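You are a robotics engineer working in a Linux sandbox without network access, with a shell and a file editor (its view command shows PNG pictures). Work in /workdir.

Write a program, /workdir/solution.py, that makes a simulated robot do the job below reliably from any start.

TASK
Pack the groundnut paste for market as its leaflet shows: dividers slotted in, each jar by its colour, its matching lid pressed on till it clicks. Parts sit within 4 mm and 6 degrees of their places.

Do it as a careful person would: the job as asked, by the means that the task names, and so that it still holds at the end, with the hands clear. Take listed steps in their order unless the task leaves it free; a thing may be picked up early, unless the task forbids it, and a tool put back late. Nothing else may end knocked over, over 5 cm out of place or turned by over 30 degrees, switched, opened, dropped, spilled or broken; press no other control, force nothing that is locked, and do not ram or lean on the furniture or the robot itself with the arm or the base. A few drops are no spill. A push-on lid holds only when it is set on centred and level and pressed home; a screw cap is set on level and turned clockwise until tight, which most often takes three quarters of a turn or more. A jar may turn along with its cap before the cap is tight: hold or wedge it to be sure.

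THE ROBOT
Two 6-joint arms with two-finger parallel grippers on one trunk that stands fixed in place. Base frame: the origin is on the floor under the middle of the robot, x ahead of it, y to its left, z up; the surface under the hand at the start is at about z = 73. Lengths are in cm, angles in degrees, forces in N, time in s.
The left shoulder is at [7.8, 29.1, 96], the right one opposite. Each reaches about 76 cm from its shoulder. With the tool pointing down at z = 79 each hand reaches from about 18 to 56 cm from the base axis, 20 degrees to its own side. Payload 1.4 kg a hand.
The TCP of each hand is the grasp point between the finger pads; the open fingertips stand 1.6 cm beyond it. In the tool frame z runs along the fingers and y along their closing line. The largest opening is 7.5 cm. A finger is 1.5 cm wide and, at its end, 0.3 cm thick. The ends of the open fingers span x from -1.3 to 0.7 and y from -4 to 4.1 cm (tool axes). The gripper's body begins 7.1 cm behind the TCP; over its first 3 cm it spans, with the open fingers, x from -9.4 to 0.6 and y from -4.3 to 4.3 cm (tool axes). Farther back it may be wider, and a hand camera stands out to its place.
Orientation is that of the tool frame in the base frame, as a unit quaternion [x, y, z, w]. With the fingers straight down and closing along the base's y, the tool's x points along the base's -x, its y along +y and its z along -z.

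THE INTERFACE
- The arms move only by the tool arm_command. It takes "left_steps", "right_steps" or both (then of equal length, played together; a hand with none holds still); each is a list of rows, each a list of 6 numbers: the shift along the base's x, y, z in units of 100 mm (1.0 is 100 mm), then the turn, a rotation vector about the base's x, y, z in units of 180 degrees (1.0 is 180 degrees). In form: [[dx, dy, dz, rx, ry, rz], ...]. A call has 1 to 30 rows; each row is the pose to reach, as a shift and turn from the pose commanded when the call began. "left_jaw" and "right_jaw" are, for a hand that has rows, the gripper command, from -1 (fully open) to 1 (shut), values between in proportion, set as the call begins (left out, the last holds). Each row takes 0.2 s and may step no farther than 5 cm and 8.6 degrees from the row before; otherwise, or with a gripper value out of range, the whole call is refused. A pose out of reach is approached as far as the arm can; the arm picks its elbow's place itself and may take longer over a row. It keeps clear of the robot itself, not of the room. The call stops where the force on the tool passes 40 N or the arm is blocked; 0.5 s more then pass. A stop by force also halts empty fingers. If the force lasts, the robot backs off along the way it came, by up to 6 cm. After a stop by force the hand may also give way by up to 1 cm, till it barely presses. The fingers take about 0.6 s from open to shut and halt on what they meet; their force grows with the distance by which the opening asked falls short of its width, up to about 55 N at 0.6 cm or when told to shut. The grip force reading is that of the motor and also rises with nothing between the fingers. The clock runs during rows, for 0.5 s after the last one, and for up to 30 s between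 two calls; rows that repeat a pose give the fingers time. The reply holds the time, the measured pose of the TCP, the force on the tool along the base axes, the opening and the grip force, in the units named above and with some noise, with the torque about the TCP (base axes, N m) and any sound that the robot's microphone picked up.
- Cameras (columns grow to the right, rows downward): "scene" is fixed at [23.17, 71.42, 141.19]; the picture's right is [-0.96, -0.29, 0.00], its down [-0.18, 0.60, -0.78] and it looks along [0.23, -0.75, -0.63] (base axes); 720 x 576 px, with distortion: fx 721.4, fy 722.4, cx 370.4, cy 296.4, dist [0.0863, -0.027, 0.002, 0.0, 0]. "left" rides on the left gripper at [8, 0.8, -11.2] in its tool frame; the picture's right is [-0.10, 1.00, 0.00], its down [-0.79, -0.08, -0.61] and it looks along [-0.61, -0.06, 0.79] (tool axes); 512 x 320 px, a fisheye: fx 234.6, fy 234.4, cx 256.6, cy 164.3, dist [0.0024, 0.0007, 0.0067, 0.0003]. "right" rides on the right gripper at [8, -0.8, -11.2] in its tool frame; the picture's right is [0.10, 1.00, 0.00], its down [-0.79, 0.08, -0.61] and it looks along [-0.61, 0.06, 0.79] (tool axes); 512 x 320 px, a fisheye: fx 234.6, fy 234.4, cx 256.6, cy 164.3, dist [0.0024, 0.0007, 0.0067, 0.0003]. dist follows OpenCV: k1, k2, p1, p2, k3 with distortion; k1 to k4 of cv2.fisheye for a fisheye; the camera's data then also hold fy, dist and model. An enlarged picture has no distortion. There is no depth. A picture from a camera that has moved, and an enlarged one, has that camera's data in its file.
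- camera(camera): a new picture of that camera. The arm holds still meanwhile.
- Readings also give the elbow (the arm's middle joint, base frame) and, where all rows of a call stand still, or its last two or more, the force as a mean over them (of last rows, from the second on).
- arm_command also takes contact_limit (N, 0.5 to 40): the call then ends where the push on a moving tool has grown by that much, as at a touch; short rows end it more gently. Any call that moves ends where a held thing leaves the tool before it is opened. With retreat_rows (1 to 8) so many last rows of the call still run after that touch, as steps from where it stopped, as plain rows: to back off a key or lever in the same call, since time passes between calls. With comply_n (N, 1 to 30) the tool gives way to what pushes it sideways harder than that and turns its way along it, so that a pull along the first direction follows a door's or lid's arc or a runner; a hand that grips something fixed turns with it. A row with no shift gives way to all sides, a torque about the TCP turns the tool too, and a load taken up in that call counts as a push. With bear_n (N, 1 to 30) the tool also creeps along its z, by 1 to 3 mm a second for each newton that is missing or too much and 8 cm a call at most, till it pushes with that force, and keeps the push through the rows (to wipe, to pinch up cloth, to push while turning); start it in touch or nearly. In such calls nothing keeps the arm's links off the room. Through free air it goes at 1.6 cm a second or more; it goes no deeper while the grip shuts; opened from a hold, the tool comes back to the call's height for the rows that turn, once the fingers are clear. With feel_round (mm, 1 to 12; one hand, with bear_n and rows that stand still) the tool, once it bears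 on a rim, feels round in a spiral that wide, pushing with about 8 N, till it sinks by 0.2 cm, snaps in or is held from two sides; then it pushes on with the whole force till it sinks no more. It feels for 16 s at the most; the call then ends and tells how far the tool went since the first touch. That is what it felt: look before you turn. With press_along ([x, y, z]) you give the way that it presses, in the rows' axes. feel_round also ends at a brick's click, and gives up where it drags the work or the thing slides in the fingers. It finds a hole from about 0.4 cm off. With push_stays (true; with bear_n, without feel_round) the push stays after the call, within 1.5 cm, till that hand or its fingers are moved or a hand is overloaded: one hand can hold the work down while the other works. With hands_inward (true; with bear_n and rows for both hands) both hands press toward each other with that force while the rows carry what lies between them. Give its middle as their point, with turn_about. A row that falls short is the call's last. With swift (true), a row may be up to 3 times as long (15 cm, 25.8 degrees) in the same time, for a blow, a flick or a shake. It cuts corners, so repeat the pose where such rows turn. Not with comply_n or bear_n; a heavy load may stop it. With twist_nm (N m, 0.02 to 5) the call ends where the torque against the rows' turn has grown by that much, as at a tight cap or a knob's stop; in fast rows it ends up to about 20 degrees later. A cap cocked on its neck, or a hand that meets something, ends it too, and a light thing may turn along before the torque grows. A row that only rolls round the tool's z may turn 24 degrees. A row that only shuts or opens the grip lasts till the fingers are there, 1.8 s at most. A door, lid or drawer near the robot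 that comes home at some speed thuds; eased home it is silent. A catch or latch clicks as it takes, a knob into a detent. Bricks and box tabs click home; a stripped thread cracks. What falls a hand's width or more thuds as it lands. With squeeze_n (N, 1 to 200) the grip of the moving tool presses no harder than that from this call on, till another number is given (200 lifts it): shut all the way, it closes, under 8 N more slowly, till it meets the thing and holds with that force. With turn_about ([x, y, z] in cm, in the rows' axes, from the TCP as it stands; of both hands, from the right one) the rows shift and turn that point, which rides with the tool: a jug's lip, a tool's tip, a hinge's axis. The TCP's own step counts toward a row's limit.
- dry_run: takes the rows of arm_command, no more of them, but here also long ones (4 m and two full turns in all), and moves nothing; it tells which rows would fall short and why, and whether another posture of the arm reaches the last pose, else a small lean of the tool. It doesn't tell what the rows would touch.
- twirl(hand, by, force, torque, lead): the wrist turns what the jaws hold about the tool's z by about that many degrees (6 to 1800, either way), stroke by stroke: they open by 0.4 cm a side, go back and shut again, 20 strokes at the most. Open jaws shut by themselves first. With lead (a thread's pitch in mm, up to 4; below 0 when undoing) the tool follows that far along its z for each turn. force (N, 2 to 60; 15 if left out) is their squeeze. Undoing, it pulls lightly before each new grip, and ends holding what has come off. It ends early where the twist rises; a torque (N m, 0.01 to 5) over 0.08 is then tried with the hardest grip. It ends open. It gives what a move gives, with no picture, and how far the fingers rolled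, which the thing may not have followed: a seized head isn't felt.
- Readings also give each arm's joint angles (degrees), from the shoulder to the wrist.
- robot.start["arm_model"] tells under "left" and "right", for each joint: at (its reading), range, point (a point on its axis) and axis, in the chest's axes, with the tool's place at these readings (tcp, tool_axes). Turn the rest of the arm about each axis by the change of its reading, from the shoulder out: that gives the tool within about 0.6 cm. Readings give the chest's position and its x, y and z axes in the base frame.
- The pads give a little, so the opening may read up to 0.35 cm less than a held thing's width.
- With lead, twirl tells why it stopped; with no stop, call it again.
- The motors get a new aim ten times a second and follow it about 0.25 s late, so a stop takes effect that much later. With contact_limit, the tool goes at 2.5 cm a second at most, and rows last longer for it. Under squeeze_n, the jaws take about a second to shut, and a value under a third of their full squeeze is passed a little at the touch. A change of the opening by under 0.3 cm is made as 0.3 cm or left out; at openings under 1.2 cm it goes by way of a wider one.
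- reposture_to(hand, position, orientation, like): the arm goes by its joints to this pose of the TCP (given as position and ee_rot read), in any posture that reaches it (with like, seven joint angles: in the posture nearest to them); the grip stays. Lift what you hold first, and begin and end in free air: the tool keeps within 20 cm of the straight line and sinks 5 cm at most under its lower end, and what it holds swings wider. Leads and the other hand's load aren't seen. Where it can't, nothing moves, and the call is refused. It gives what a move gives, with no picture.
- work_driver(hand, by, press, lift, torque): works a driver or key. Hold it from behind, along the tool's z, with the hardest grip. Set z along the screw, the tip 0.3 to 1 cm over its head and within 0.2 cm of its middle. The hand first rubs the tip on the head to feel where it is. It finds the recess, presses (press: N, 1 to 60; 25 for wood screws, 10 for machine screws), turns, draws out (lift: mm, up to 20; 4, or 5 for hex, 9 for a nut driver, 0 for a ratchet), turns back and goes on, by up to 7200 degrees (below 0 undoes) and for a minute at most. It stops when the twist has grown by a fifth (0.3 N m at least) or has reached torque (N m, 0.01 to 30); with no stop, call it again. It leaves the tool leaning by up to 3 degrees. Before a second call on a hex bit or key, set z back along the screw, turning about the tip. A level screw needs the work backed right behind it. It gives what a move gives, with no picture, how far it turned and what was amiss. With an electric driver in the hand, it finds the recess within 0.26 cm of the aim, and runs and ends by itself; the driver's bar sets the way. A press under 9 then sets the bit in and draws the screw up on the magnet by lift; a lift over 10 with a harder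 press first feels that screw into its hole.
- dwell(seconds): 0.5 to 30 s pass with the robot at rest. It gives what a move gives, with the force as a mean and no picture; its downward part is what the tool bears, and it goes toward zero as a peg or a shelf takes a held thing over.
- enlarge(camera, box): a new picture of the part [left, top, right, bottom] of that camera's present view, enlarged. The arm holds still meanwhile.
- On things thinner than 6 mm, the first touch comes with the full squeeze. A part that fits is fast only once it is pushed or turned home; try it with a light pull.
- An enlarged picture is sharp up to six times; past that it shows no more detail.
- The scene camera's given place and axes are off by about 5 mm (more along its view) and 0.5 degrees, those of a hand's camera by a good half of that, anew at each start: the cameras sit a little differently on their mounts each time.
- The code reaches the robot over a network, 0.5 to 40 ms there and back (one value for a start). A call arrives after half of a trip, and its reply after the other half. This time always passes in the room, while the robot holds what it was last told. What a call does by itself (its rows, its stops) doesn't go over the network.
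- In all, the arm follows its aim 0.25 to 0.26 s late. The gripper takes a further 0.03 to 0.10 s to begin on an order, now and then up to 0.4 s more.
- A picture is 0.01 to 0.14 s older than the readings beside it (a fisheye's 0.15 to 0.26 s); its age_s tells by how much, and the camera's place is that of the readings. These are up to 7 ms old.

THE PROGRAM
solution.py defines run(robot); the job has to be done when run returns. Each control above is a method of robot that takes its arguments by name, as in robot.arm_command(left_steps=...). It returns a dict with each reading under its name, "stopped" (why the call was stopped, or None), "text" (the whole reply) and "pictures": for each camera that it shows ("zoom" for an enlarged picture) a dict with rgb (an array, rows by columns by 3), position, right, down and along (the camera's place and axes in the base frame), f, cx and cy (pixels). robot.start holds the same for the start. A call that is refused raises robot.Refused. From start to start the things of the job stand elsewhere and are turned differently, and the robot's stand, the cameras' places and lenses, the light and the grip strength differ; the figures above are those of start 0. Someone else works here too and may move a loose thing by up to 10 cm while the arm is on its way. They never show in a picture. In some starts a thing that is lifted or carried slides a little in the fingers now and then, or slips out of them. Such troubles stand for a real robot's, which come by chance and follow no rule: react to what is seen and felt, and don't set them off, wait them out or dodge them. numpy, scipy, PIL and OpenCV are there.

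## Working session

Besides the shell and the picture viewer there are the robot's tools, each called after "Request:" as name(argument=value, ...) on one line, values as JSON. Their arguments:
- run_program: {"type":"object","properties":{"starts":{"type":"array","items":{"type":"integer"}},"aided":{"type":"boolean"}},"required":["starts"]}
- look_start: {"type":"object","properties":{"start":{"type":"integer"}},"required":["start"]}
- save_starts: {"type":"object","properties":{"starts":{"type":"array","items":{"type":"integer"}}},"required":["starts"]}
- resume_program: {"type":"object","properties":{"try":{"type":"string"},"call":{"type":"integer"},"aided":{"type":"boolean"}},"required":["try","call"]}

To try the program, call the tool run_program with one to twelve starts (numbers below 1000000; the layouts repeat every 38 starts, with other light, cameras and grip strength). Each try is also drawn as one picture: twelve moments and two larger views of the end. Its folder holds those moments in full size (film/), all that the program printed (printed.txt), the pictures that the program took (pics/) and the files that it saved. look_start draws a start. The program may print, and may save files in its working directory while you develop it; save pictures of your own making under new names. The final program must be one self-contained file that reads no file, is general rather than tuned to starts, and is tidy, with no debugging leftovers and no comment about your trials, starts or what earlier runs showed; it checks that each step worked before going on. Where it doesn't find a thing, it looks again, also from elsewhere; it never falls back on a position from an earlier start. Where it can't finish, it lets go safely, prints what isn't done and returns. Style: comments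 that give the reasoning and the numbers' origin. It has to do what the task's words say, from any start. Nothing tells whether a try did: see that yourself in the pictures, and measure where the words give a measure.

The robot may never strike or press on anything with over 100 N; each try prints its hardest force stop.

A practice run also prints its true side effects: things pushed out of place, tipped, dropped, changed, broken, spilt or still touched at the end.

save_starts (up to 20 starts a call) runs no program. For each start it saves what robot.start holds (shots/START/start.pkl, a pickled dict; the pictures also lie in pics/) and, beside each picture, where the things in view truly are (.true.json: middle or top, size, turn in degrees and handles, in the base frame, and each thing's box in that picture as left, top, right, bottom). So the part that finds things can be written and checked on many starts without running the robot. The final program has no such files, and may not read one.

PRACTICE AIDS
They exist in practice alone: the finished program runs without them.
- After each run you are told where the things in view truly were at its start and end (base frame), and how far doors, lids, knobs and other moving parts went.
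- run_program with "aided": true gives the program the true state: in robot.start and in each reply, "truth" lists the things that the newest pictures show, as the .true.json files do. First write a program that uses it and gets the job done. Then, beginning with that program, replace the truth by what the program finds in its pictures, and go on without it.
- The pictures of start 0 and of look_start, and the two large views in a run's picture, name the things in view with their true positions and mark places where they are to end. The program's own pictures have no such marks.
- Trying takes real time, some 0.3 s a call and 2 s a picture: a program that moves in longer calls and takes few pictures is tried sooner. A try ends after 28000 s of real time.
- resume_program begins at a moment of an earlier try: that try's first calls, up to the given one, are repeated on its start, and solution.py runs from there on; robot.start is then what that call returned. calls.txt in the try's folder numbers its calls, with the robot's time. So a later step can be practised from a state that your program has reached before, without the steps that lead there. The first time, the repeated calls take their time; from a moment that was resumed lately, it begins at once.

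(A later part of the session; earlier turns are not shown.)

View /workdir/dev/v/a.png

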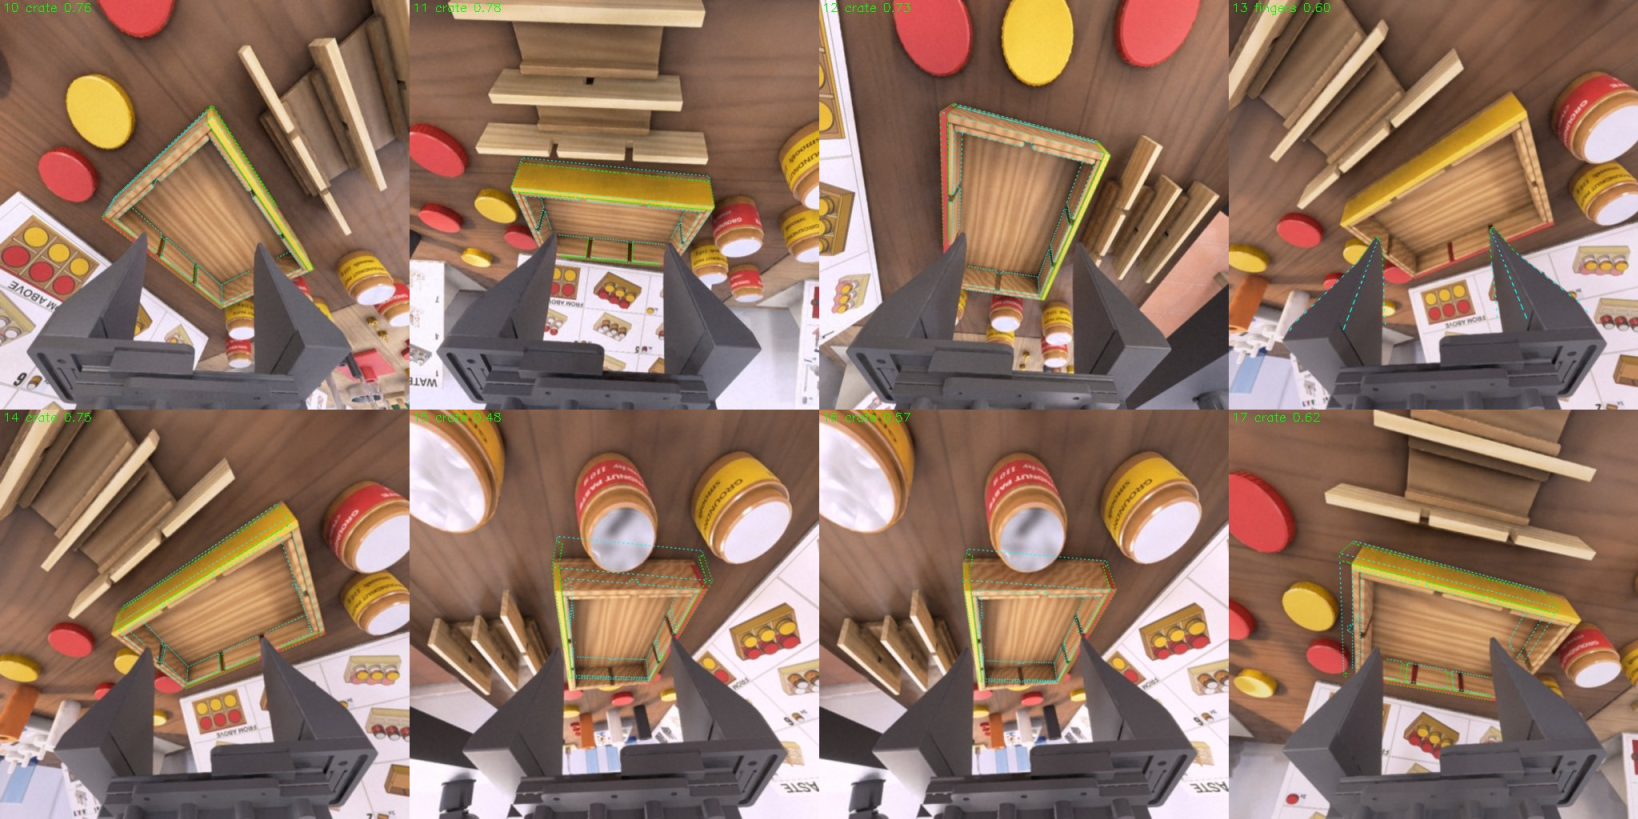

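```bash
cd /workdir/dev; wc -l src/*.py *.py; cat src/00_head.py src/10_geom.py src/20_shapes.py
```

```text
    18 src/00_head.py
   190 src/10_geom.py
   112 src/20_shapes.py
   244 src/30_vision.py
    97 src/35_search.py
   185 src/40_arm.py
   125 src/50_world.py
    87 src/60_plan.py
    98 src/70_skills.py
    25 c1.py
     9 c2.py
     9 c3.py
    13 cam0.py
    23 d1.py
    88 dbg.py
    21 e1.py
    34 e10.py
    39 e11.py
    42 e12.py
    18 e13.py
    15 e2.py
    17 e3.py
    16 e4.py
    40 e5.py
    19 e6.py
    13 e7.py
    20 e8.py
    29 e9.py
    26 ex_base.py
    39 ex_kin.py
     9 fs.py
    38 geo1.py
    24 geo2.py
    18 k1.py
    45 kin0.py
    37 kin1.py
    17 lib.py
   121 old_skills.py
    12 ov.py
    11 p.py
    33 reach.py
    11 sh.py
    17 t1.py
    27 t2.py
    19 t3.py
    14 t4.py
    29 t5.py
    21 top.py
    34 util.py
  2248 total
"""Pack a market crate of groundnut paste as its leaflet shows.

The order is the leaflet's: the long divider, the two short ones, the red jars
along the red wall, the yellow jars along the yellow wall, the red lids, the
yellow lids.

The slots leave 1 mm of play, while the hands truly lie up to 1 cm and 6 degrees
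from their readings. So the scene camera only gives a rough map, and every grasp
and every setting down is steered by the hand's own camera, which sees the held
part and its place in one picture. Lengths are in cm and angles in degrees.
"""
import itertools

import cv2
import numpy as np
from scipy.spatial import ConvexHull
from scipy.spatial.transform import Rotation


# ---------------------------------------------------------------------------
# Rigid poses, as 4 x 4 matrices
# ---------------------------------------------------------------------------

UP = np.array([0.0, 0.0, 1.0])
norm = np.linalg.norm


def sin(angle):
    return np.sin(np.radians(angle))


def cos(angle):
    return np.cos(np.radians(angle))


def wrap(angle):
    return (angle + 180.0) % 360.0 - 180.0


def bearing(v):
    return np.degrees(np.arctan2(v[1], v[0]))


def toward(angle):
    return np.array([cos(angle), sin(angle), 0.0])


def unit(v):
    return v / np.maximum(norm(v, axis=-1, keepdims=True), 1e-9)


def turn(axis, angle):
    """Rotation matrix about the x, y or z axis (0, 1 or 2)."""
    i, j = (axis + 1) % 3, (axis + 2) % 3
    R = np.eye(3)
    R[i, i] = R[j, j] = cos(angle)
    R[j, i] = sin(angle)
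    R[i, j] = -R[j, i]
    return R


def rotation(vector):
    return Rotation.from_rotvec(vector, degrees=True).as_matrix()


def rotvec(R):
    return Rotation.from_matrix(R).as_rotvec(degrees=True)


def pose(p=(0, 0, 0), R=np.eye(3)):
    T = np.eye(4)
    T[:3, :3], T[:3, 3] = R, p
    return T


def flat(x, y, z, yaw=0.0):
    return pose((x, y, z), turn(2, yaw))


def inv(T):
    return pose(-T[:3, :3].T @ T[:3, 3], T[:3, :3].T)


def apply(T, points):
    return np.asarray(points, float) @ T[:3, :3].T + T[:3, 3]


def shifted(T, shift):
    return pose(shift) @ T


def raised(T, height):
    return shifted(T, UP * height)


def yaw_of(T):
    return bearing(T[:3, 0])


def tilt_of(T):
    return np.degrees(np.arccos(np.clip(T[2, 2], -1, 1)))


def twist(v, pivot):
    """The motion that turns by v[:3] about the pivot and shifts by v[3:]."""
    R = rotation(v[:3])
    return pose(pivot + v[3:] - R @ pivot, R)


def between(A, B, t):
    R = rotation(t * rotvec(B[:3, :3] @ A[:3, :3].T)) @ A[:3, :3]
    return pose(A[:3, 3] + t * (B[:3, 3] - A[:3, 3]), R)


def gap(A, B):
    """Distance and angle between two poses."""
    return norm(B[:3, 3] - A[:3, 3]), norm(rotvec(B[:3, :3] @ A[:3, :3].T))


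def righting(axis):
    """The smallest rotation that sets this axis upright."""
    about = np.cross(axis, UP)
    return rotation(unit(about) * np.degrees(np.arctan2(norm(about), axis[2])))


# ---------------------------------------------------------------------------
# Solids: each can be hit by rays and can list points along its edges
# ---------------------------------------------------------------------------

EDGE_STEP = 0.45


class Block:
    """A convex solid with flat faces, whose edges are rounded by `bevel`."""

    def __init__(self, corners, stuff, bevel=0.0):
        self.corners = np.array(corners, float)
        self.stuff = self.top = stuff
        self.planes = np.unique(ConvexHull(self.corners).equations.round(6), axis=0)
        on = abs(self.corners @ self.planes[:, :3].T + self.planes[:, 3]) < 1e-4
        rows = []
        for a, b in itertools.combinations(range(len(self.corners)), 2):
            faces = self.planes[on[a] & on[b], :3]
            if len(faces) == 2 and faces[0] @ faces[1] < 0.9:
                span = self.corners[b] - self.corners[a]
                n = max(1, round(norm(span) / EDGE_STEP))
                rows += [(self.corners[a] + span * (i + 0.5) / n, unit(span), *faces, np.full(3, bevel))
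                         for i in range(n)]
        self._edges = np.array(rows).transpose(1, 0, 2)

    def edges(self, eye):
        """Points, tangents, the normals of the two faces that meet there, and the rounding."""
        return self._edges

    def hit(self, eye, rays):
        """Distance along each ray to the solid (inf for a miss), and the normal there."""
        slope = rays @ self.planes[:, :3].T
        slope[abs(slope) < 1e-9] = 1e-9
        t = -(self.planes[:, :3] @ eye + self.planes[:, 3]) / slope
        entries = np.where(slope < 0, t, -np.inf)
        enter, leave = entries.max(1), np.where(slope > 0, t, np.inf).min(1)
        return np.where((enter < leave) & (enter > 0), enter, np.inf), self.planes[entries.argmax(1), :3]

    def distance(self, points):
        return (points @ self.planes[:, :3].T + self.planes[:, 3]).max(1)


def box(xs, ys, zs, stuff, bevel=0.0):
    return Block(list(itertools.product(xs, ys, zs)), stuff, bevel)


class Drum:
    """An upright cylinder round the z axis."""

    def __init__(self, radius, zs, stuff, top=None, bevel=(0.0, 0.0)):
        self.radius, self.zs, self.stuff, self.top, self.bevel = radius, zs, stuff, top or stuff, bevel
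        self.corners = np.array(list(itertools.product((-radius, radius), (-radius, radius), zs)))

    def edges(self, eye):
        around = np.array([toward(a) for a in np.arange(0, 360, 9)])
        rows = [(self.radius * n + z * UP, np.cross(UP, n), n, sign * UP, np.full(3, bevel))
                for z, sign, bevel in zip(self.zs, (-1, 1), self.bevel) for n in around]
        if norm(eye[:2]) > self.radius:
            half = np.degrees(np.arccos(self.radius / norm(eye[:2])))
            count = round((self.zs[1] - self.zs[0]) / EDGE_STEP)
            for n in (toward(bearing(eye) + half), toward(bearing(eye) - half)):
                for i in range(count):
                    z = self.zs[0] + (self.zs[1] - self.zs[0]) * (i + 0.5) / count
                    rows.append((self.radius * n + z * UP, UP, n, n, np.zeros(3)))
        return np.array(rows).transpose(1, 0, 2)

    def hit(self, eye, rays):
        a = np.maximum((rays[:, :2] ** 2).sum(1), 1e-12)
        b = rays[:, :2] @ eye[:2]
        square = b * b - a * (eye[:2] @ eye[:2] - self.radius ** 2)
        root = np.sqrt(np.maximum(square, 0))
        climb = np.where(abs(rays[:, 2]) < 1e-9, 1e-9, rays[:, 2])
        caps = (np.array(self.zs)[:, None] - eye[2]) / climb
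        side, cap = (-b - root) / a, caps.min(0)
        enter, leave = np.maximum(side, cap), np.minimum((-b + root) / a, caps.max(0))
        normal = np.where((cap > side)[:, None], -np.sign(climb)[:, None] * UP,
                          unit((eye + rays * side[:, None]) * [1, 1, 0]))
        return np.where((square > 0) & (enter < leave) & (enter > 0), enter, np.inf), normal

    def distance(self, points):
        return np.maximum(norm(points[:, :2], axis=1) - self.radius,
                          np.maximum(self.zs[0] - points[:, 2], points[:, 2] - self.zs[1]))


# ---------------------------------------------------------------------------
# The things of the job. Their sizes were measured in enlarged pictures.
# ---------------------------------------------------------------------------

TABLE = 73.0
# The crate: x runs along it, y toward its red wall, z up from the table.
CRATE_X, CRATE_Y, RIM = 10.7, 7.4, 4.6
WALL, LINER, FLOOR, SLOT = 0.6, 0.5, 0.9, 0.8
CROSS_X = 3.3           # the short dividers' slots lie this far from the middle
CELL_X, CELL_Y = 6.6, 3.3
# Dividers: x runs along them, z up from their lower edge.
LONG, SHORT, BOARD, BOARD_H = 20.0, 13.4, 0.6, 3.6
RACK_PITCH, RACK_FLOOR = 4.2, 0.8
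JAR_R, JAR_H, NECK_R, FOIL_R, SHOULDER, LABEL = 2.7, 6.2, 2.35, 2.15, 4.95, (1.3, 4.45)
LID_R, LID_H = 2.75, 1.6
LID_SEAT = 4.95         # a lid that is home has its lower edge on the jar's shoulder
# The leaflet is an A3 sheet that leans back by 30 degrees; x runs away from the robot.
LEAFLET_Y, LEAFLET_BACK, LEAFLET_H = 21.0, 15.0, 26.0

# Each stuff's colour as log(R/G) and log(G/B): these hardly change with the
# light, and only the difference between two stuffs is ever used.
STUFFS = {
    "table": (0.28, 0.10), "wood": (0.30, 0.35), "pale": (0.20, 0.30), "red": (1.15, -0.15),
    "yellow": (0.25, 1.45), "paste": (0.48, 0.75), "foil": (0.0, -0.15), "dark": (0.0, -0.15),
    "paper": (0.0, -0.1), "hidden": (0.0, 0.0),
}
STUFF_ID = {name: i for i, name in enumerate(STUFFS)}
CHROMA = np.array(list(STUFFS.values()))


def crate_shape():
    x, y, zs = CRATE_X - WALL, CRATE_Y - WALL, (FLOOR, RIM)
    parts = [box((-CRATE_X, CRATE_X), (-CRATE_Y, CRATE_Y), (0, FLOOR), "wood", 0.05)]
    for s, paint in ((1, "red"), (-1, "yellow")):
        parts.append(box((-CRATE_X, CRATE_X), (s * y, s * CRATE_Y), zs, paint, 0.05))
        parts.append(box((s * x, s * CRATE_X), (-y, y), zs, "wood", 0.05))
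        for xs in ((-x, -CROSS_X - SLOT / 2), (-CROSS_X + SLOT / 2, CROSS_X - SLOT / 2), (CROSS_X + SLOT / 2, x)):
            parts.append(box(xs, (s * (y - LINER), s * y), zs, "wood", 0.1))
        for ys in ((LINER - y, -SLOT / 2), (SLOT / 2, y - LINER)):
            parts.append(box((s * (x - LINER), s * x), ys, zs, "wood", 0.1))
    return parts


def divider_shape(length):
    """The long one is notched twice from above, a short one once from below."""
    ys, half, end = (-BOARD / 2, BOARD / 2), BOARD_H / 2, length / 2
    notches, whole, cut = ((-CROSS_X, CROSS_X), (0, half), (half, BOARD_H)) if length == LONG else \
        ((0,), (half, BOARD_H), (0, half))
    stops = [-end] + [x + s * SLOT / 2 for x in notches for s in (-1, 1)] + [end]
    return [box((-end, end), ys, whole, "pale")] + [box(xs, ys, cut, "pale") for xs in zip(stops[::2], stops[1::2])]


def jar_shape(colour):
    return [Drum(JAR_R, (0, LABEL[0]), "paste", bevel=(0.15, 0)), Drum(JAR_R, LABEL, colour),
            Drum(JAR_R, (LABEL[1], SHOULDER), "paste", bevel=(0, 0.2)),
            Drum(NECK_R, (SHOULDER, JAR_H - 0.01), "paste", bevel=(0, 0.2)),
            Drum(FOIL_R, (JAR_H - 0.01, JAR_H), "paste", "foil")]


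def lid_shape(colour):
    return [Drum(LID_R, (0, LID_H), colour, bevel=(0.05, 0.1))]


def rack_shape():
    rails = [box((-5, 5), (k * RACK_PITCH + s * 0.4, k * RACK_PITCH + s * 0.9), (RACK_FLOOR, 1.8), "table")
             for k in (-1, 0, 1) for s in (-1, 1)]
    return [box((-5, 5), (-5.5, 5.5), (0, RACK_FLOOR), "table")] + rails


CRATE = crate_shape()
LEAFLET = [Block([(x, s * LEAFLET_Y, z) for x, z in ((0, 0), (LEAFLET_BACK, 0), (LEAFLET_BACK, LEAFLET_H))
                  for s in (-1, 1)], "paper")]
SHAPES = {"crate": lambda _: CRATE, "leaflet": lambda _: LEAFLET, "rack": lambda _: rack_shape(),
          "long": lambda _: divider_shape(LONG), "short": lambda _: divider_shape(SHORT),
          "jar": jar_shape, "lid": lid_shape}
ROUND = ("jar", "lid")
# Plainer solids, for keeping clear of things.
HULLS = {
    "crate": [box((-CRATE_X, CRATE_X), (-CRATE_Y, CRATE_Y), (0, FLOOR), "wood")]
    + [box((-CRATE_X, CRATE_X), (s * CRATE_Y, s * (CRATE_Y - WALL - LINER)), (0, RIM), "wood") for s in (-1, 1)]
    + [box((s * CRATE_X, s * (CRATE_X - WALL - LINER)), (-CRATE_Y, CRATE_Y), (0, RIM), "wood") for s in (-1, 1)],
    "leaflet": LEAFLET,
    "rack": [box((-5, 5), (-5.5, 5.5), (0, 1.8), "wood")],
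    "long": [box((-LONG / 2, LONG / 2), (-BOARD / 2, BOARD / 2), (0, BOARD_H), "pale")],
    "short": [box((-SHORT / 2, SHORT / 2), (-BOARD / 2, BOARD / 2), (0, BOARD_H), "pale")],
    "jar": [Drum(JAR_R, (0, JAR_H), "paste")],
    "lid": [Drum(LID_R, (0, LID_H), "paste")],
}


def finger_shape(side, stuff, grow=0.0):
    """A finger in tool axes with its pad on the plane y = 0, as a tip and a root.

    Each level gives z, the far end of the finger along x, and its thickness.
    """
    levels = [(1.55, -0.4, 0.25), (-1.3, -3.1, 0.8), (-5.3, -8.0, 2.4), (-6.4, -9.2, 2.4)]
    rings = [[(x, side * y, z + (grow if z > 0 else 0)) for x in (0.65 + grow, back - grow) for y in (-grow, thick + grow)]
             for z, back, thick in levels]
    return [Block(rings[0] + rings[1], stuff), Block(rings[1] + rings[2] + rings[3], stuff)]


PINCH = (0.0, 0.0, 0.8)     # where the pads meet what they hold
FINGERS = {side: finger_shape(side, "dark") for side in (-1, 1)}
FINGER_MASKS = {side: finger_shape(side, "hidden", 0.15) for side in (-1, 1)}
PALM_MASK = [box((-9.4, 0.9), (-6.4, 6.4), (-25, -6.0), "hidden")]


def hand_mask(tool, opening):
    """The bodies by which a hand hides things from its own camera."""
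    return [(tool, PALM_MASK)] + [(tool @ pose((0, s * opening / 2, 0)), FINGER_MASKS[s]) for s in (-1, 1)]
```

```bash
cd /workdir/dev; cat src/30_vision.py src/35_search.py
```

```text
# ---------------------------------------------------------------------------
# Fitting solids to pictures
# ---------------------------------------------------------------------------

class View:
    """A picture with its camera's pose (x right, y down, z along)."""

    def __init__(self, picture):
        axes = np.array([picture["right"], picture["down"], picture["along"]], float).T
        self.T = pose(picture["position"], Rotation.from_matrix(axes).as_matrix())
        self.f = np.array([picture["f"], picture.get("fy", picture["f"])], float)
        self.centre = np.array([picture["cx"], picture["cy"]], float)
        self.dist, self.model = picture.get("dist"), picture.get("model")
        self.rgb = cv2.GaussianBlur(np.asarray(picture["rgb"], np.float32), (0, 0), 0.7)
        self.size = np.array(self.rgb.shape[1::-1])
        self.hand = []          # the bodies of the hand that carries the camera

    def project(self, points):
        """Pixels of points of the base frame; those behind the camera land far outside."""
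        Y = apply(inv(self.T), points)
        xy = Y[..., :2] / np.maximum(Y[..., 2:], 0.05)
        r2 = np.minimum((xy ** 2).sum(-1, keepdims=True), 400)
        if self.model == "fisheye":
            angle = np.arctan(np.sqrt(r2))
            xy = unit(xy) * angle * (1 + sum(k * angle ** (2 * i + 2) for i, k in enumerate(self.dist)))
        elif self.dist is not None:
            k1, k2, p1, p2, k3 = self.dist
            r2, x, y = np.minimum(r2, 1), xy[..., :1], xy[..., 1:]
            xy = xy * (1 + k1 * r2 + k2 * r2 ** 2 + k3 * r2 ** 3) + np.concatenate(
                [2 * p1 * x * y + p2 * (r2 + 2 * x * x), p1 * (r2 + 2 * y * y) + 2 * p2 * x * y], -1)
        return np.where(Y[..., 2:] > 0.5, xy * self.f + self.centre, -1e4)

    def inside(self, pixels, margin=0):
        return ((pixels >= margin) & (pixels <= self.size - 1 - margin)).all(-1)


def sample(image, pixels):
    """The image's values at an array of pixels (any shape, x and y last)."""
    flat_pixels = pixels.reshape(-1, 2).astype(np.float32)
    # cv2.remap takes maps of under 32767 rows and columns, so they are folded.
    padded = np.zeros((-(-len(flat_pixels) // 1024) * 1024, 2), np.float32)
    padded[:len(flat_pixels)] = flat_pixels
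    values = cv2.remap(image, padded.reshape(-1, 1024, 2), None, cv2.INTER_LINEAR, borderMode=cv2.BORDER_REPLICATE)
    return values.reshape(len(padded), -1)[:len(flat_pixels)].reshape(pixels.shape[:-1] + image.shape[2:])


def features(rgb):
    """Log brightness and the two log colour ratios; the 8 calms the grain of dark pixels."""
    r, g, b = np.moveaxis(np.log(rgb + 8.0), -1, 0)
    return np.stack([(r + g) / 2, r - g, g - b], -1)


def cast(scene, eye, rays):
    """What each ray meets first in a scene of (pose, solids): distance, stuff, normal, index of the body."""
    far = np.full(len(rays), np.inf)
    stuff, normal, body = np.zeros(len(rays), int), np.tile(UP, (len(rays), 1)), np.full(len(rays), -1)
    for index, (T, solids) in enumerate(scene):
        local_eye, local_rays = apply(inv(T), eye), rays @ T[:3, :3]
        for solid in solids:
            t, n = solid.hit(local_eye, local_rays)
            nearer = t < far
            if nearer.any():
                far[nearer], normal[nearer], body[nearer] = t[nearer], n[nearer] @ T[:3, :3].T, index
                stuff[nearer] = np.where(n[nearer, 2] > 0.9, STUFF_ID[solid.top], STUFF_ID[solid.stuff])
    return far, stuff, normal, body


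class Outline:
    """The edges of some bodies that a view should show, and the change of colour across each."""

    def __init__(self, view, bodies, others):
        eye = view.T[:3, 3]
        points, tangents, outward = [], [], []
        for T, solids in bodies:
            local_eye = apply(inv(T), eye)
            for solid in solids:
                X, t, n1, n2, bevel = solid.edges(local_eye)
                sight = unit(X - local_eye)
                front1, front2 = (n1 * sight).sum(1) < 1e-3, (n2 * sight).sum(1) < 1e-3
                # A rounded edge shows where the line of sight grazes it or, seen
                # from the front, in the middle of its rounding.
                out = unit(np.cross(sight, t))
                out *= np.sign((out * (n1 + n2)).sum(1))[:, None]
                out = np.where((front1 & front2)[:, None], unit(n1 + n2), out)
                X, corner = X + bevel * (out - n1 - n2), X + 0.02 * (n1 + n2)
                points.append(apply(T, X[front1 | front2]))
                tangents.append(t[front1 | front2] @ T[:3, :3].T)
                outward.append(apply(T, corner[front1 | front2]))
        X, t, corner = np.vstack(points), np.vstack(tangents), np.vstack(outward)
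        scene = list(bodies) + list(others) + view.hand
        keep = np.flatnonzero(view.inside(view.project(X), 4))
        keep = keep[cast(scene, eye, unit(corner[keep] - eye))[0] > norm(corner[keep] - eye, axis=1) - 0.2]
        # Coinciding edges of touching solids count once.
        keep = keep[np.unique(np.round(np.c_[X[keep] / 0.12, abs(t[keep]) * 2]), axis=0, return_index=True)[1]]
        X, t = X[keep], t[keep]
        depth = norm(X - eye, axis=1)
        across = np.cross(unit(X - eye), t)
        slant = norm(across, axis=1)
        aside = unit(across) * np.maximum(0.09, 1.5 * depth / view.f[0])[:, None]
        (far_a, stuff_a, normal_a, body_a), (far_b, stuff_b, normal_b, body_b) = (
            cast(scene, eye, unit(X + s * aside - eye)) for s in (-1, 1))
        own = ((body_a >= 0) & (body_a < len(bodies))) | ((body_b >= 0) & (body_b < len(bodies)))
        with np.errstate(invalid="ignore"):
            differs = (stuff_a != stuff_b) | ((normal_a * normal_b).sum(1) < 0.6) | (abs(far_a - far_b) > 1.5)
        keep = (own & differs & (np.minimum(far_a, far_b) > depth - 2.0) & (slant > 0.2)
                & (stuff_a != STUFF_ID["hidden"]) & (stuff_b != STUFF_ID["hidden"]))
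        self.view, self.points, self.tangents, self.aside = view, X[keep], t[keep], aside[keep]
        self.step = CHROMA[stuff_b[keep]] - CHROMA[stuff_a[keep]]
        self.coloured = norm(self.step, axis=1) > 0.4
        # Bare wood is brighter than the table and the fingers; elsewhere the sign is unknown.
        light = [np.isin(s[keep], (STUFF_ID["pale"], STUFF_ID["wood"])) for s in (stuff_a, stuff_b)]
        pale_top = [(s[keep] == STUFF_ID["pale"]) & (n[keep, 2] > 0.8) for s, n in ((stuff_a, normal_a), (stuff_b, normal_b))]
        dark = [s[keep] == STUFF_ID["dark"] for s in (stuff_a, stuff_b)]
        self.sign = np.sign(pale_top[1] * 1.0 - pale_top[0] + (light[1] & dark[0]) - (light[0] & dark[1]))

    def linearise(self, motion, pivot):
        """Pixels, edge normals, edge lengths and the pixels' change with a further twist."""
        X = apply(motion, self.points)
        pixels = self.view.project(X)
        along = self.view.project(X + self.tangents @ motion[:3, :3].T * 0.05) - pixels
        normals = unit(along[:, ::-1] * [-1, 1])
        normals *= np.sign(((self.view.project(X + self.aside) - pixels) * normals).sum(1))[:, None]
        change = np.stack([(self.view.project(apply(twist(e * 0.01, pivot), X)) - pixels) / 0.01 for e in np.eye(6)], -1)
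        return pixels, normals, norm(along, axis=1) * EDGE_STEP / 0.05, change

    def match(self, jump):
        """How well a jump of features (..., edges, 3) suits each edge, from 0 to 1."""
        size = np.maximum((self.step ** 2).sum(1), 1e-6)
        by_colour = np.clip((jump[..., 1:] * self.step).sum(-1) / size / 0.5, 0, 1)
        contrast = np.where(self.sign == 0, norm(jump, axis=-1), jump[..., 0] * self.sign)
        return np.where(self.coloured, by_colour, np.clip(contrast / 0.3, 0, 1) * np.where(self.sign == 0, 0.4, 0.7))

    def peaks(self, pixels, normals, lengths, reach):
        """The four best steps of colour across each edge within reach: offsets (px) and weights."""
        offsets = np.arange(-reach - 3, reach + 4)
        along = normals[:, ::-1] * [-1, 1] * np.minimum(lengths, 14)[:, None]
        grid = (pixels[:, None, None] + offsets[:, None, None] * normals[:, None, None]
                + np.linspace(-0.4, 0.4, 5)[:, None] * along[:, None, None])
        profile = sample(self.view.rgb, grid).mean(2)
        slope = norm(profile[:, 2:] - profile[:, :-2], axis=-1)[:, 1:-1]
        before, here, after = slope[:, :-2], slope[:, 1:-1], slope[:, 2:]
        tone = features(profile)
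        weight = self.match((tone[:, 5:-1] - tone[:, 1:-5]).transpose(1, 0, 2)).T
        weight = weight * ((here >= before) & (here > after)) * self.view.inside(grid[:, 3:-3, 2], 2)
        exact = offsets[3:-3] + np.clip(0.5 * (after - before) / np.maximum(2 * here - before - after, 1e-6), -0.5, 0.5)
        best = np.argsort(-weight, 1)[:, :4]
        return np.take_along_axis(exact, best, 1), np.take_along_axis(weight, best, 1)


class Fit:
    """Finds the common motion of some bodies that lays their edges on those in the views.

    The motion is a twist about the pivot. `spread` (6 x k) holds its independent
    standard deviations as columns, so a fit can be tied to a plane or an axis.
    `others` are bodies that stay put and only hide things or lie behind them.
    """

    def __init__(self, views, bodies, others, pivot, spread, search=True):
        self.views, self.bodies, self.others, self.pivot, self.spread = views, bodies, others, pivot, spread
        self.z = np.zeros(spread.shape[1])
        self.cov = np.eye(len(self.z))
        self.score, self.count = 0.0, 0
        if search:
            self._search()
        for reach in (7, 4):
            self._refine(reach)

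    @property
    def motion(self):
        return twist(self.spread @ self.z, self.pivot)

    def doubt(self, point):
        """Standard deviations of the fitted place of a point along the base's axes."""
        lever = np.c_[np.cross(np.eye(3), point - self.pivot).T * np.pi / 180, np.eye(3)] @ self.spread
        return np.sqrt(np.diag(lever @ self.cov @ lever.T))

    def _outlines(self):
        moved = [(self.motion @ T, solids) for T, solids in self.bodies]
        return [o for o in (Outline(view, moved, self.others) for view in self.views) if len(o.points)]

    def _linearise(self, outline):
        pixels, normals, lengths, change = outline.linearise(np.eye(4), self.pivot + (self.spread @ self.z)[3:])
        return pixels, normals, lengths, change @ self.spread

    def _search(self):
        """Cross-entropy search: draw motions, keep the best, and look at ever finer detail."""
        rng = np.random.default_rng(0)
        root = np.eye(len(self.z)) * 1.3
        tones = {id(view): features(view.rgb) for view in self.views}
        for stage in range(9):
            if stage % 3 == 0:
                start = self.z
                found = [(o, *self._linearise(o)) for o in self._outlines()]
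            if not found:
                return
            draws = self.z + rng.standard_normal((400, len(self.z))) @ root.T
            draws[0] = self.z
            total, edges = np.zeros(len(draws)), 0
            for outline, pixels, normals, _, change in found:
                scatter = np.median(norm(np.einsum("ni,nij->nj", normals, change) @ root, axis=1))
                width = float(np.clip(scatter * 0.35, 1.5, 7))
                tone = cv2.GaussianBlur(tones[id(outline.view)], (0, 0), width * 0.6)
                at = pixels + (change @ (draws - start).T).transpose(2, 0, 1)
                jump = sample(tone, at + width * normals) - sample(tone, at - width * normals)
                total += (outline.match(jump) * outline.view.inside(at)).sum(1)
                edges += len(pixels)
            total = total / edges - 0.002 * (draws ** 2).sum(1)
            best = draws[np.argsort(-total)[:30]]
            self.z = best[:12].mean(0)
            root = np.linalg.cholesky(0.8 * np.atleast_2d(np.cov(best.T)) + 0.2 * root @ root.T)

    def _refine(self, reach):
        """Least squares on the nearest suitable steps of colour, with a window that narrows."""
        rows, offsets, weights, ideal = [], [], [], []
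        for outline in self._outlines():
            pixels, normals, lengths, change = self._linearise(outline)
            offset, weight = outline.peaks(pixels, normals, lengths, reach)
            rows.append(np.einsum("ni,nij->nj", normals, change))
            offsets.append(offset)
            weights.append(weight)
            ideal.append(np.where(outline.coloured, 1.0, np.where(outline.sign == 0, 0.4, 0.7)))
        if not rows:
            self.score, self.count = 0.0, 0
            return
        J, offset, weight, ideal = np.vstack(rows), np.vstack(offsets), np.vstack(weights), np.concatenate(ideal)
        step = np.zeros(len(self.z))
        for window in np.geomspace(reach / 2, 0.9, 8):
            miss = offset - (J @ step)[:, None]
            share = weight * np.exp(-0.5 * (miss / window) ** 2)
            trust = share.max(1) * share.sum(1) / (share.sum(1) + 0.05) / max(window, 1.2) ** 2
            target = (share * offset).sum(1) / np.maximum(share.sum(1), 1e-9)
            info = J.T @ (J * trust[:, None]) + np.eye(len(self.z))
            step = np.linalg.solve(info, J.T @ (trust * target) - self.z)
        self.z, self.cov = self.z + step, np.linalg.inv(info)
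        found = (weight * (abs(offset - (J @ step)[:, None]) < 1.6)).max(1)
        self.score, self.count = found.sum() / ideal.sum(), int((found > 0.2).sum())


def spread(turns, shifts):
    """Independent deviations about and along the base's axes, as columns; zeros are left out."""
    columns = np.diag(np.r_[np.broadcast_to(turns, 3), np.broadcast_to(shifts, 3)].astype(float))
    return columns[:, columns.any(0)]



# ---------------------------------------------------------------------------
# Searching the whole bench for likely places, which a fit then has to confirm
# ---------------------------------------------------------------------------

GRID = 0.4
# All of the table that an arm can reach, and a little more.
GROUND = np.dstack(np.meshgrid(np.arange(10, 90, GRID), np.arange(-52, 52, GRID), [TABLE], indexing="ij"))


def strip(first, last, y):
    return [(x, y) for x in np.arange(first, last + 0.01, GRID)]


def rings(*radii):
    return [radius * toward(a)[:2] for radius in radii for a in range(0, 360, 15)]


def signs(kind, colour):
    """What a thing looks like from above: (look, height, spots, the share of them that must look so)."""
    if kind == "lid":
        return [(colour, LID_H, rings(0.8, 1.6, 2.3), 1.0), ("not " + colour, LID_H, rings(3.3), 0.7)]
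    if kind == "jar":
        # Rays to the plane of the label's lower edge cross the label on the near side only.
        return [("grey", JAR_H, rings(0.7, 1.3, 1.8), 1.0), ("not grey", JAR_H, rings(2.7), 1.0),
                (colour, LABEL[0] + 0.3, rings(1.7, 2.4), 0.3)]
    if kind == "crate":
        x, y = CRATE_X - 0.5, CRATE_Y - WALL / 2
        return [("near red", RIM, strip(-x, x, y), 1.0), ("near yellow", RIM, strip(-x, x, -y), 1.0),
                ("not near red", RIM, strip(-x - 4, -x - 2, y) + strip(x + 2, x + 4, y) + strip(-x, x, y - 3), 1.0),
                ("not near yellow", RIM, strip(-x, x, 3 - y) + strip(-x, x, -y - 5), 1.0)]
    if kind == "leaflet":
        edge = [(0, y) for y in np.arange(-LEAFLET_Y, LEAFLET_Y, GRID)]
        return [("paper", 0.3, np.add(edge, (0.6, 0)), 1.0), ("not paper", 0, np.add(edge, (-0.6, 0)), 1.0)]
    # A full rack, with the long divider on its +y side.
    top, long, short = RACK_FLOOR + BOARD_H, LONG / 2 - 0.3, SHORT / 2 - 0.3
    beyond = [(s * x, y) for s in (-1, 1) for x in (short + 1.5, long) for y in (0, -RACK_PITCH)]
    beyond += [(s * (long + 1.5), RACK_PITCH) for s in (-1, 1)]
    beside = strip(-long, long, RACK_PITCH + 1.4) + strip(-short, short, -RACK_PITCH - 1.4)
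    return [("near pale", top, strip(-long, long, RACK_PITCH), 1.0), ("near pale", top, strip(-short, short, 0), 1.0),
            ("near pale", top, strip(-short, short, -RACK_PITCH), 1.0),
            ("not pale", top, beyond, 1.0), ("not pale", top, beside, 0.7)]


class Overview:
    """Lays a view onto level planes and slides the signs of a thing over them."""

    def __init__(self, view):
        self.view = view
        # Colours are judged against the table's, which takes out the light and the camera's cast.
        tone, pixels = features(view.rgb), view.project(GROUND[30:140:3, 40:220:3])
        ground = sample(tone, pixels[view.inside(pixels)])
        ground = ground[ground[:, 1] > 0.1]
        light, red, yellow = np.moveaxis(tone - (np.median(ground, 0) if len(ground) else 0), -1, 0)

        def over(value, low, high):
            return np.clip((value - low) / (high - low), 0, 1).astype(np.float32)

        # The limits lie halfway between the colours measured on the table and on each stuff.
        grey = over(-red, 0.07, 0.17) * over(-yellow, 0.03, 0.15)
        self.looks = {"red": over(red, 0.2, 0.4) * over(-yellow, -0.4, -0.2), "yellow": over(yellow, 0.35, 0.6),
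                      "grey": grey, "paper": grey * over(light, 0.3, 0.6),
                      "pale": over(light, 0.3, 0.55) * over(yellow, -0.15, -0.05) * over(-yellow, -0.7, -0.5)}

    def layer(self, look, height):
        pixels = self.view.project(GROUND + height * UP)
        words = look.split()
        layer = sample(self.looks[words[-1]], pixels) * self.view.inside(pixels)
        if "near" in words:
            layer = cv2.dilate(layer, np.ones((3, 3)))
        return 1 - layer if "not" in words else layer

    def propose(self, kind, colour=None):
        """The likeliest poses of such a thing, best first, as (likeness, pose)."""
        groups = [(self.layer(look, height), np.array(spots), share) for look, height, spots, share in signs(kind, colour)]
        yaws = (0,) if kind in ROUND else np.arange(-8, 9, 1) if kind == "leaflet" else np.arange(-180, 180, 4)
        best, best_yaw = np.zeros(GROUND.shape[:2], np.float32), np.zeros(GROUND.shape[:2])
        for yaw in yaws:
            likeness = 1.0
            for layer, spots, share in groups:
                cells = np.rint(spots @ turn(2, yaw)[:2, :2].T / GRID).astype(int)
                reach = abs(cells).max()
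                kernel = np.zeros((2 * reach + 1,) * 2, np.float32)
                np.add.at(kernel, tuple((cells + reach).T), 1 / len(cells))
                likeness = likeness * np.minimum(cv2.filter2D(layer, -1, kernel, borderType=cv2.BORDER_CONSTANT) / share, 1)
            best_yaw[likeness > best] = yaw
            best = np.maximum(best, likeness)
        found = []
        while len(found) < 6 and best.max() > 0.25:
            spot = GROUND.reshape(-1, 3)[best.argmax()]
            away = norm(GROUND - spot, axis=-1)
            # The middle of a flat peak.
            peak = GROUND[(away < 1.5) & (best > 0.95 * best.max())].mean(0)
            found.append((best.max(), flat(*peak, best_yaw.flat[best.argmax()])))
            best[away < 3.5] = 0
        return found
```

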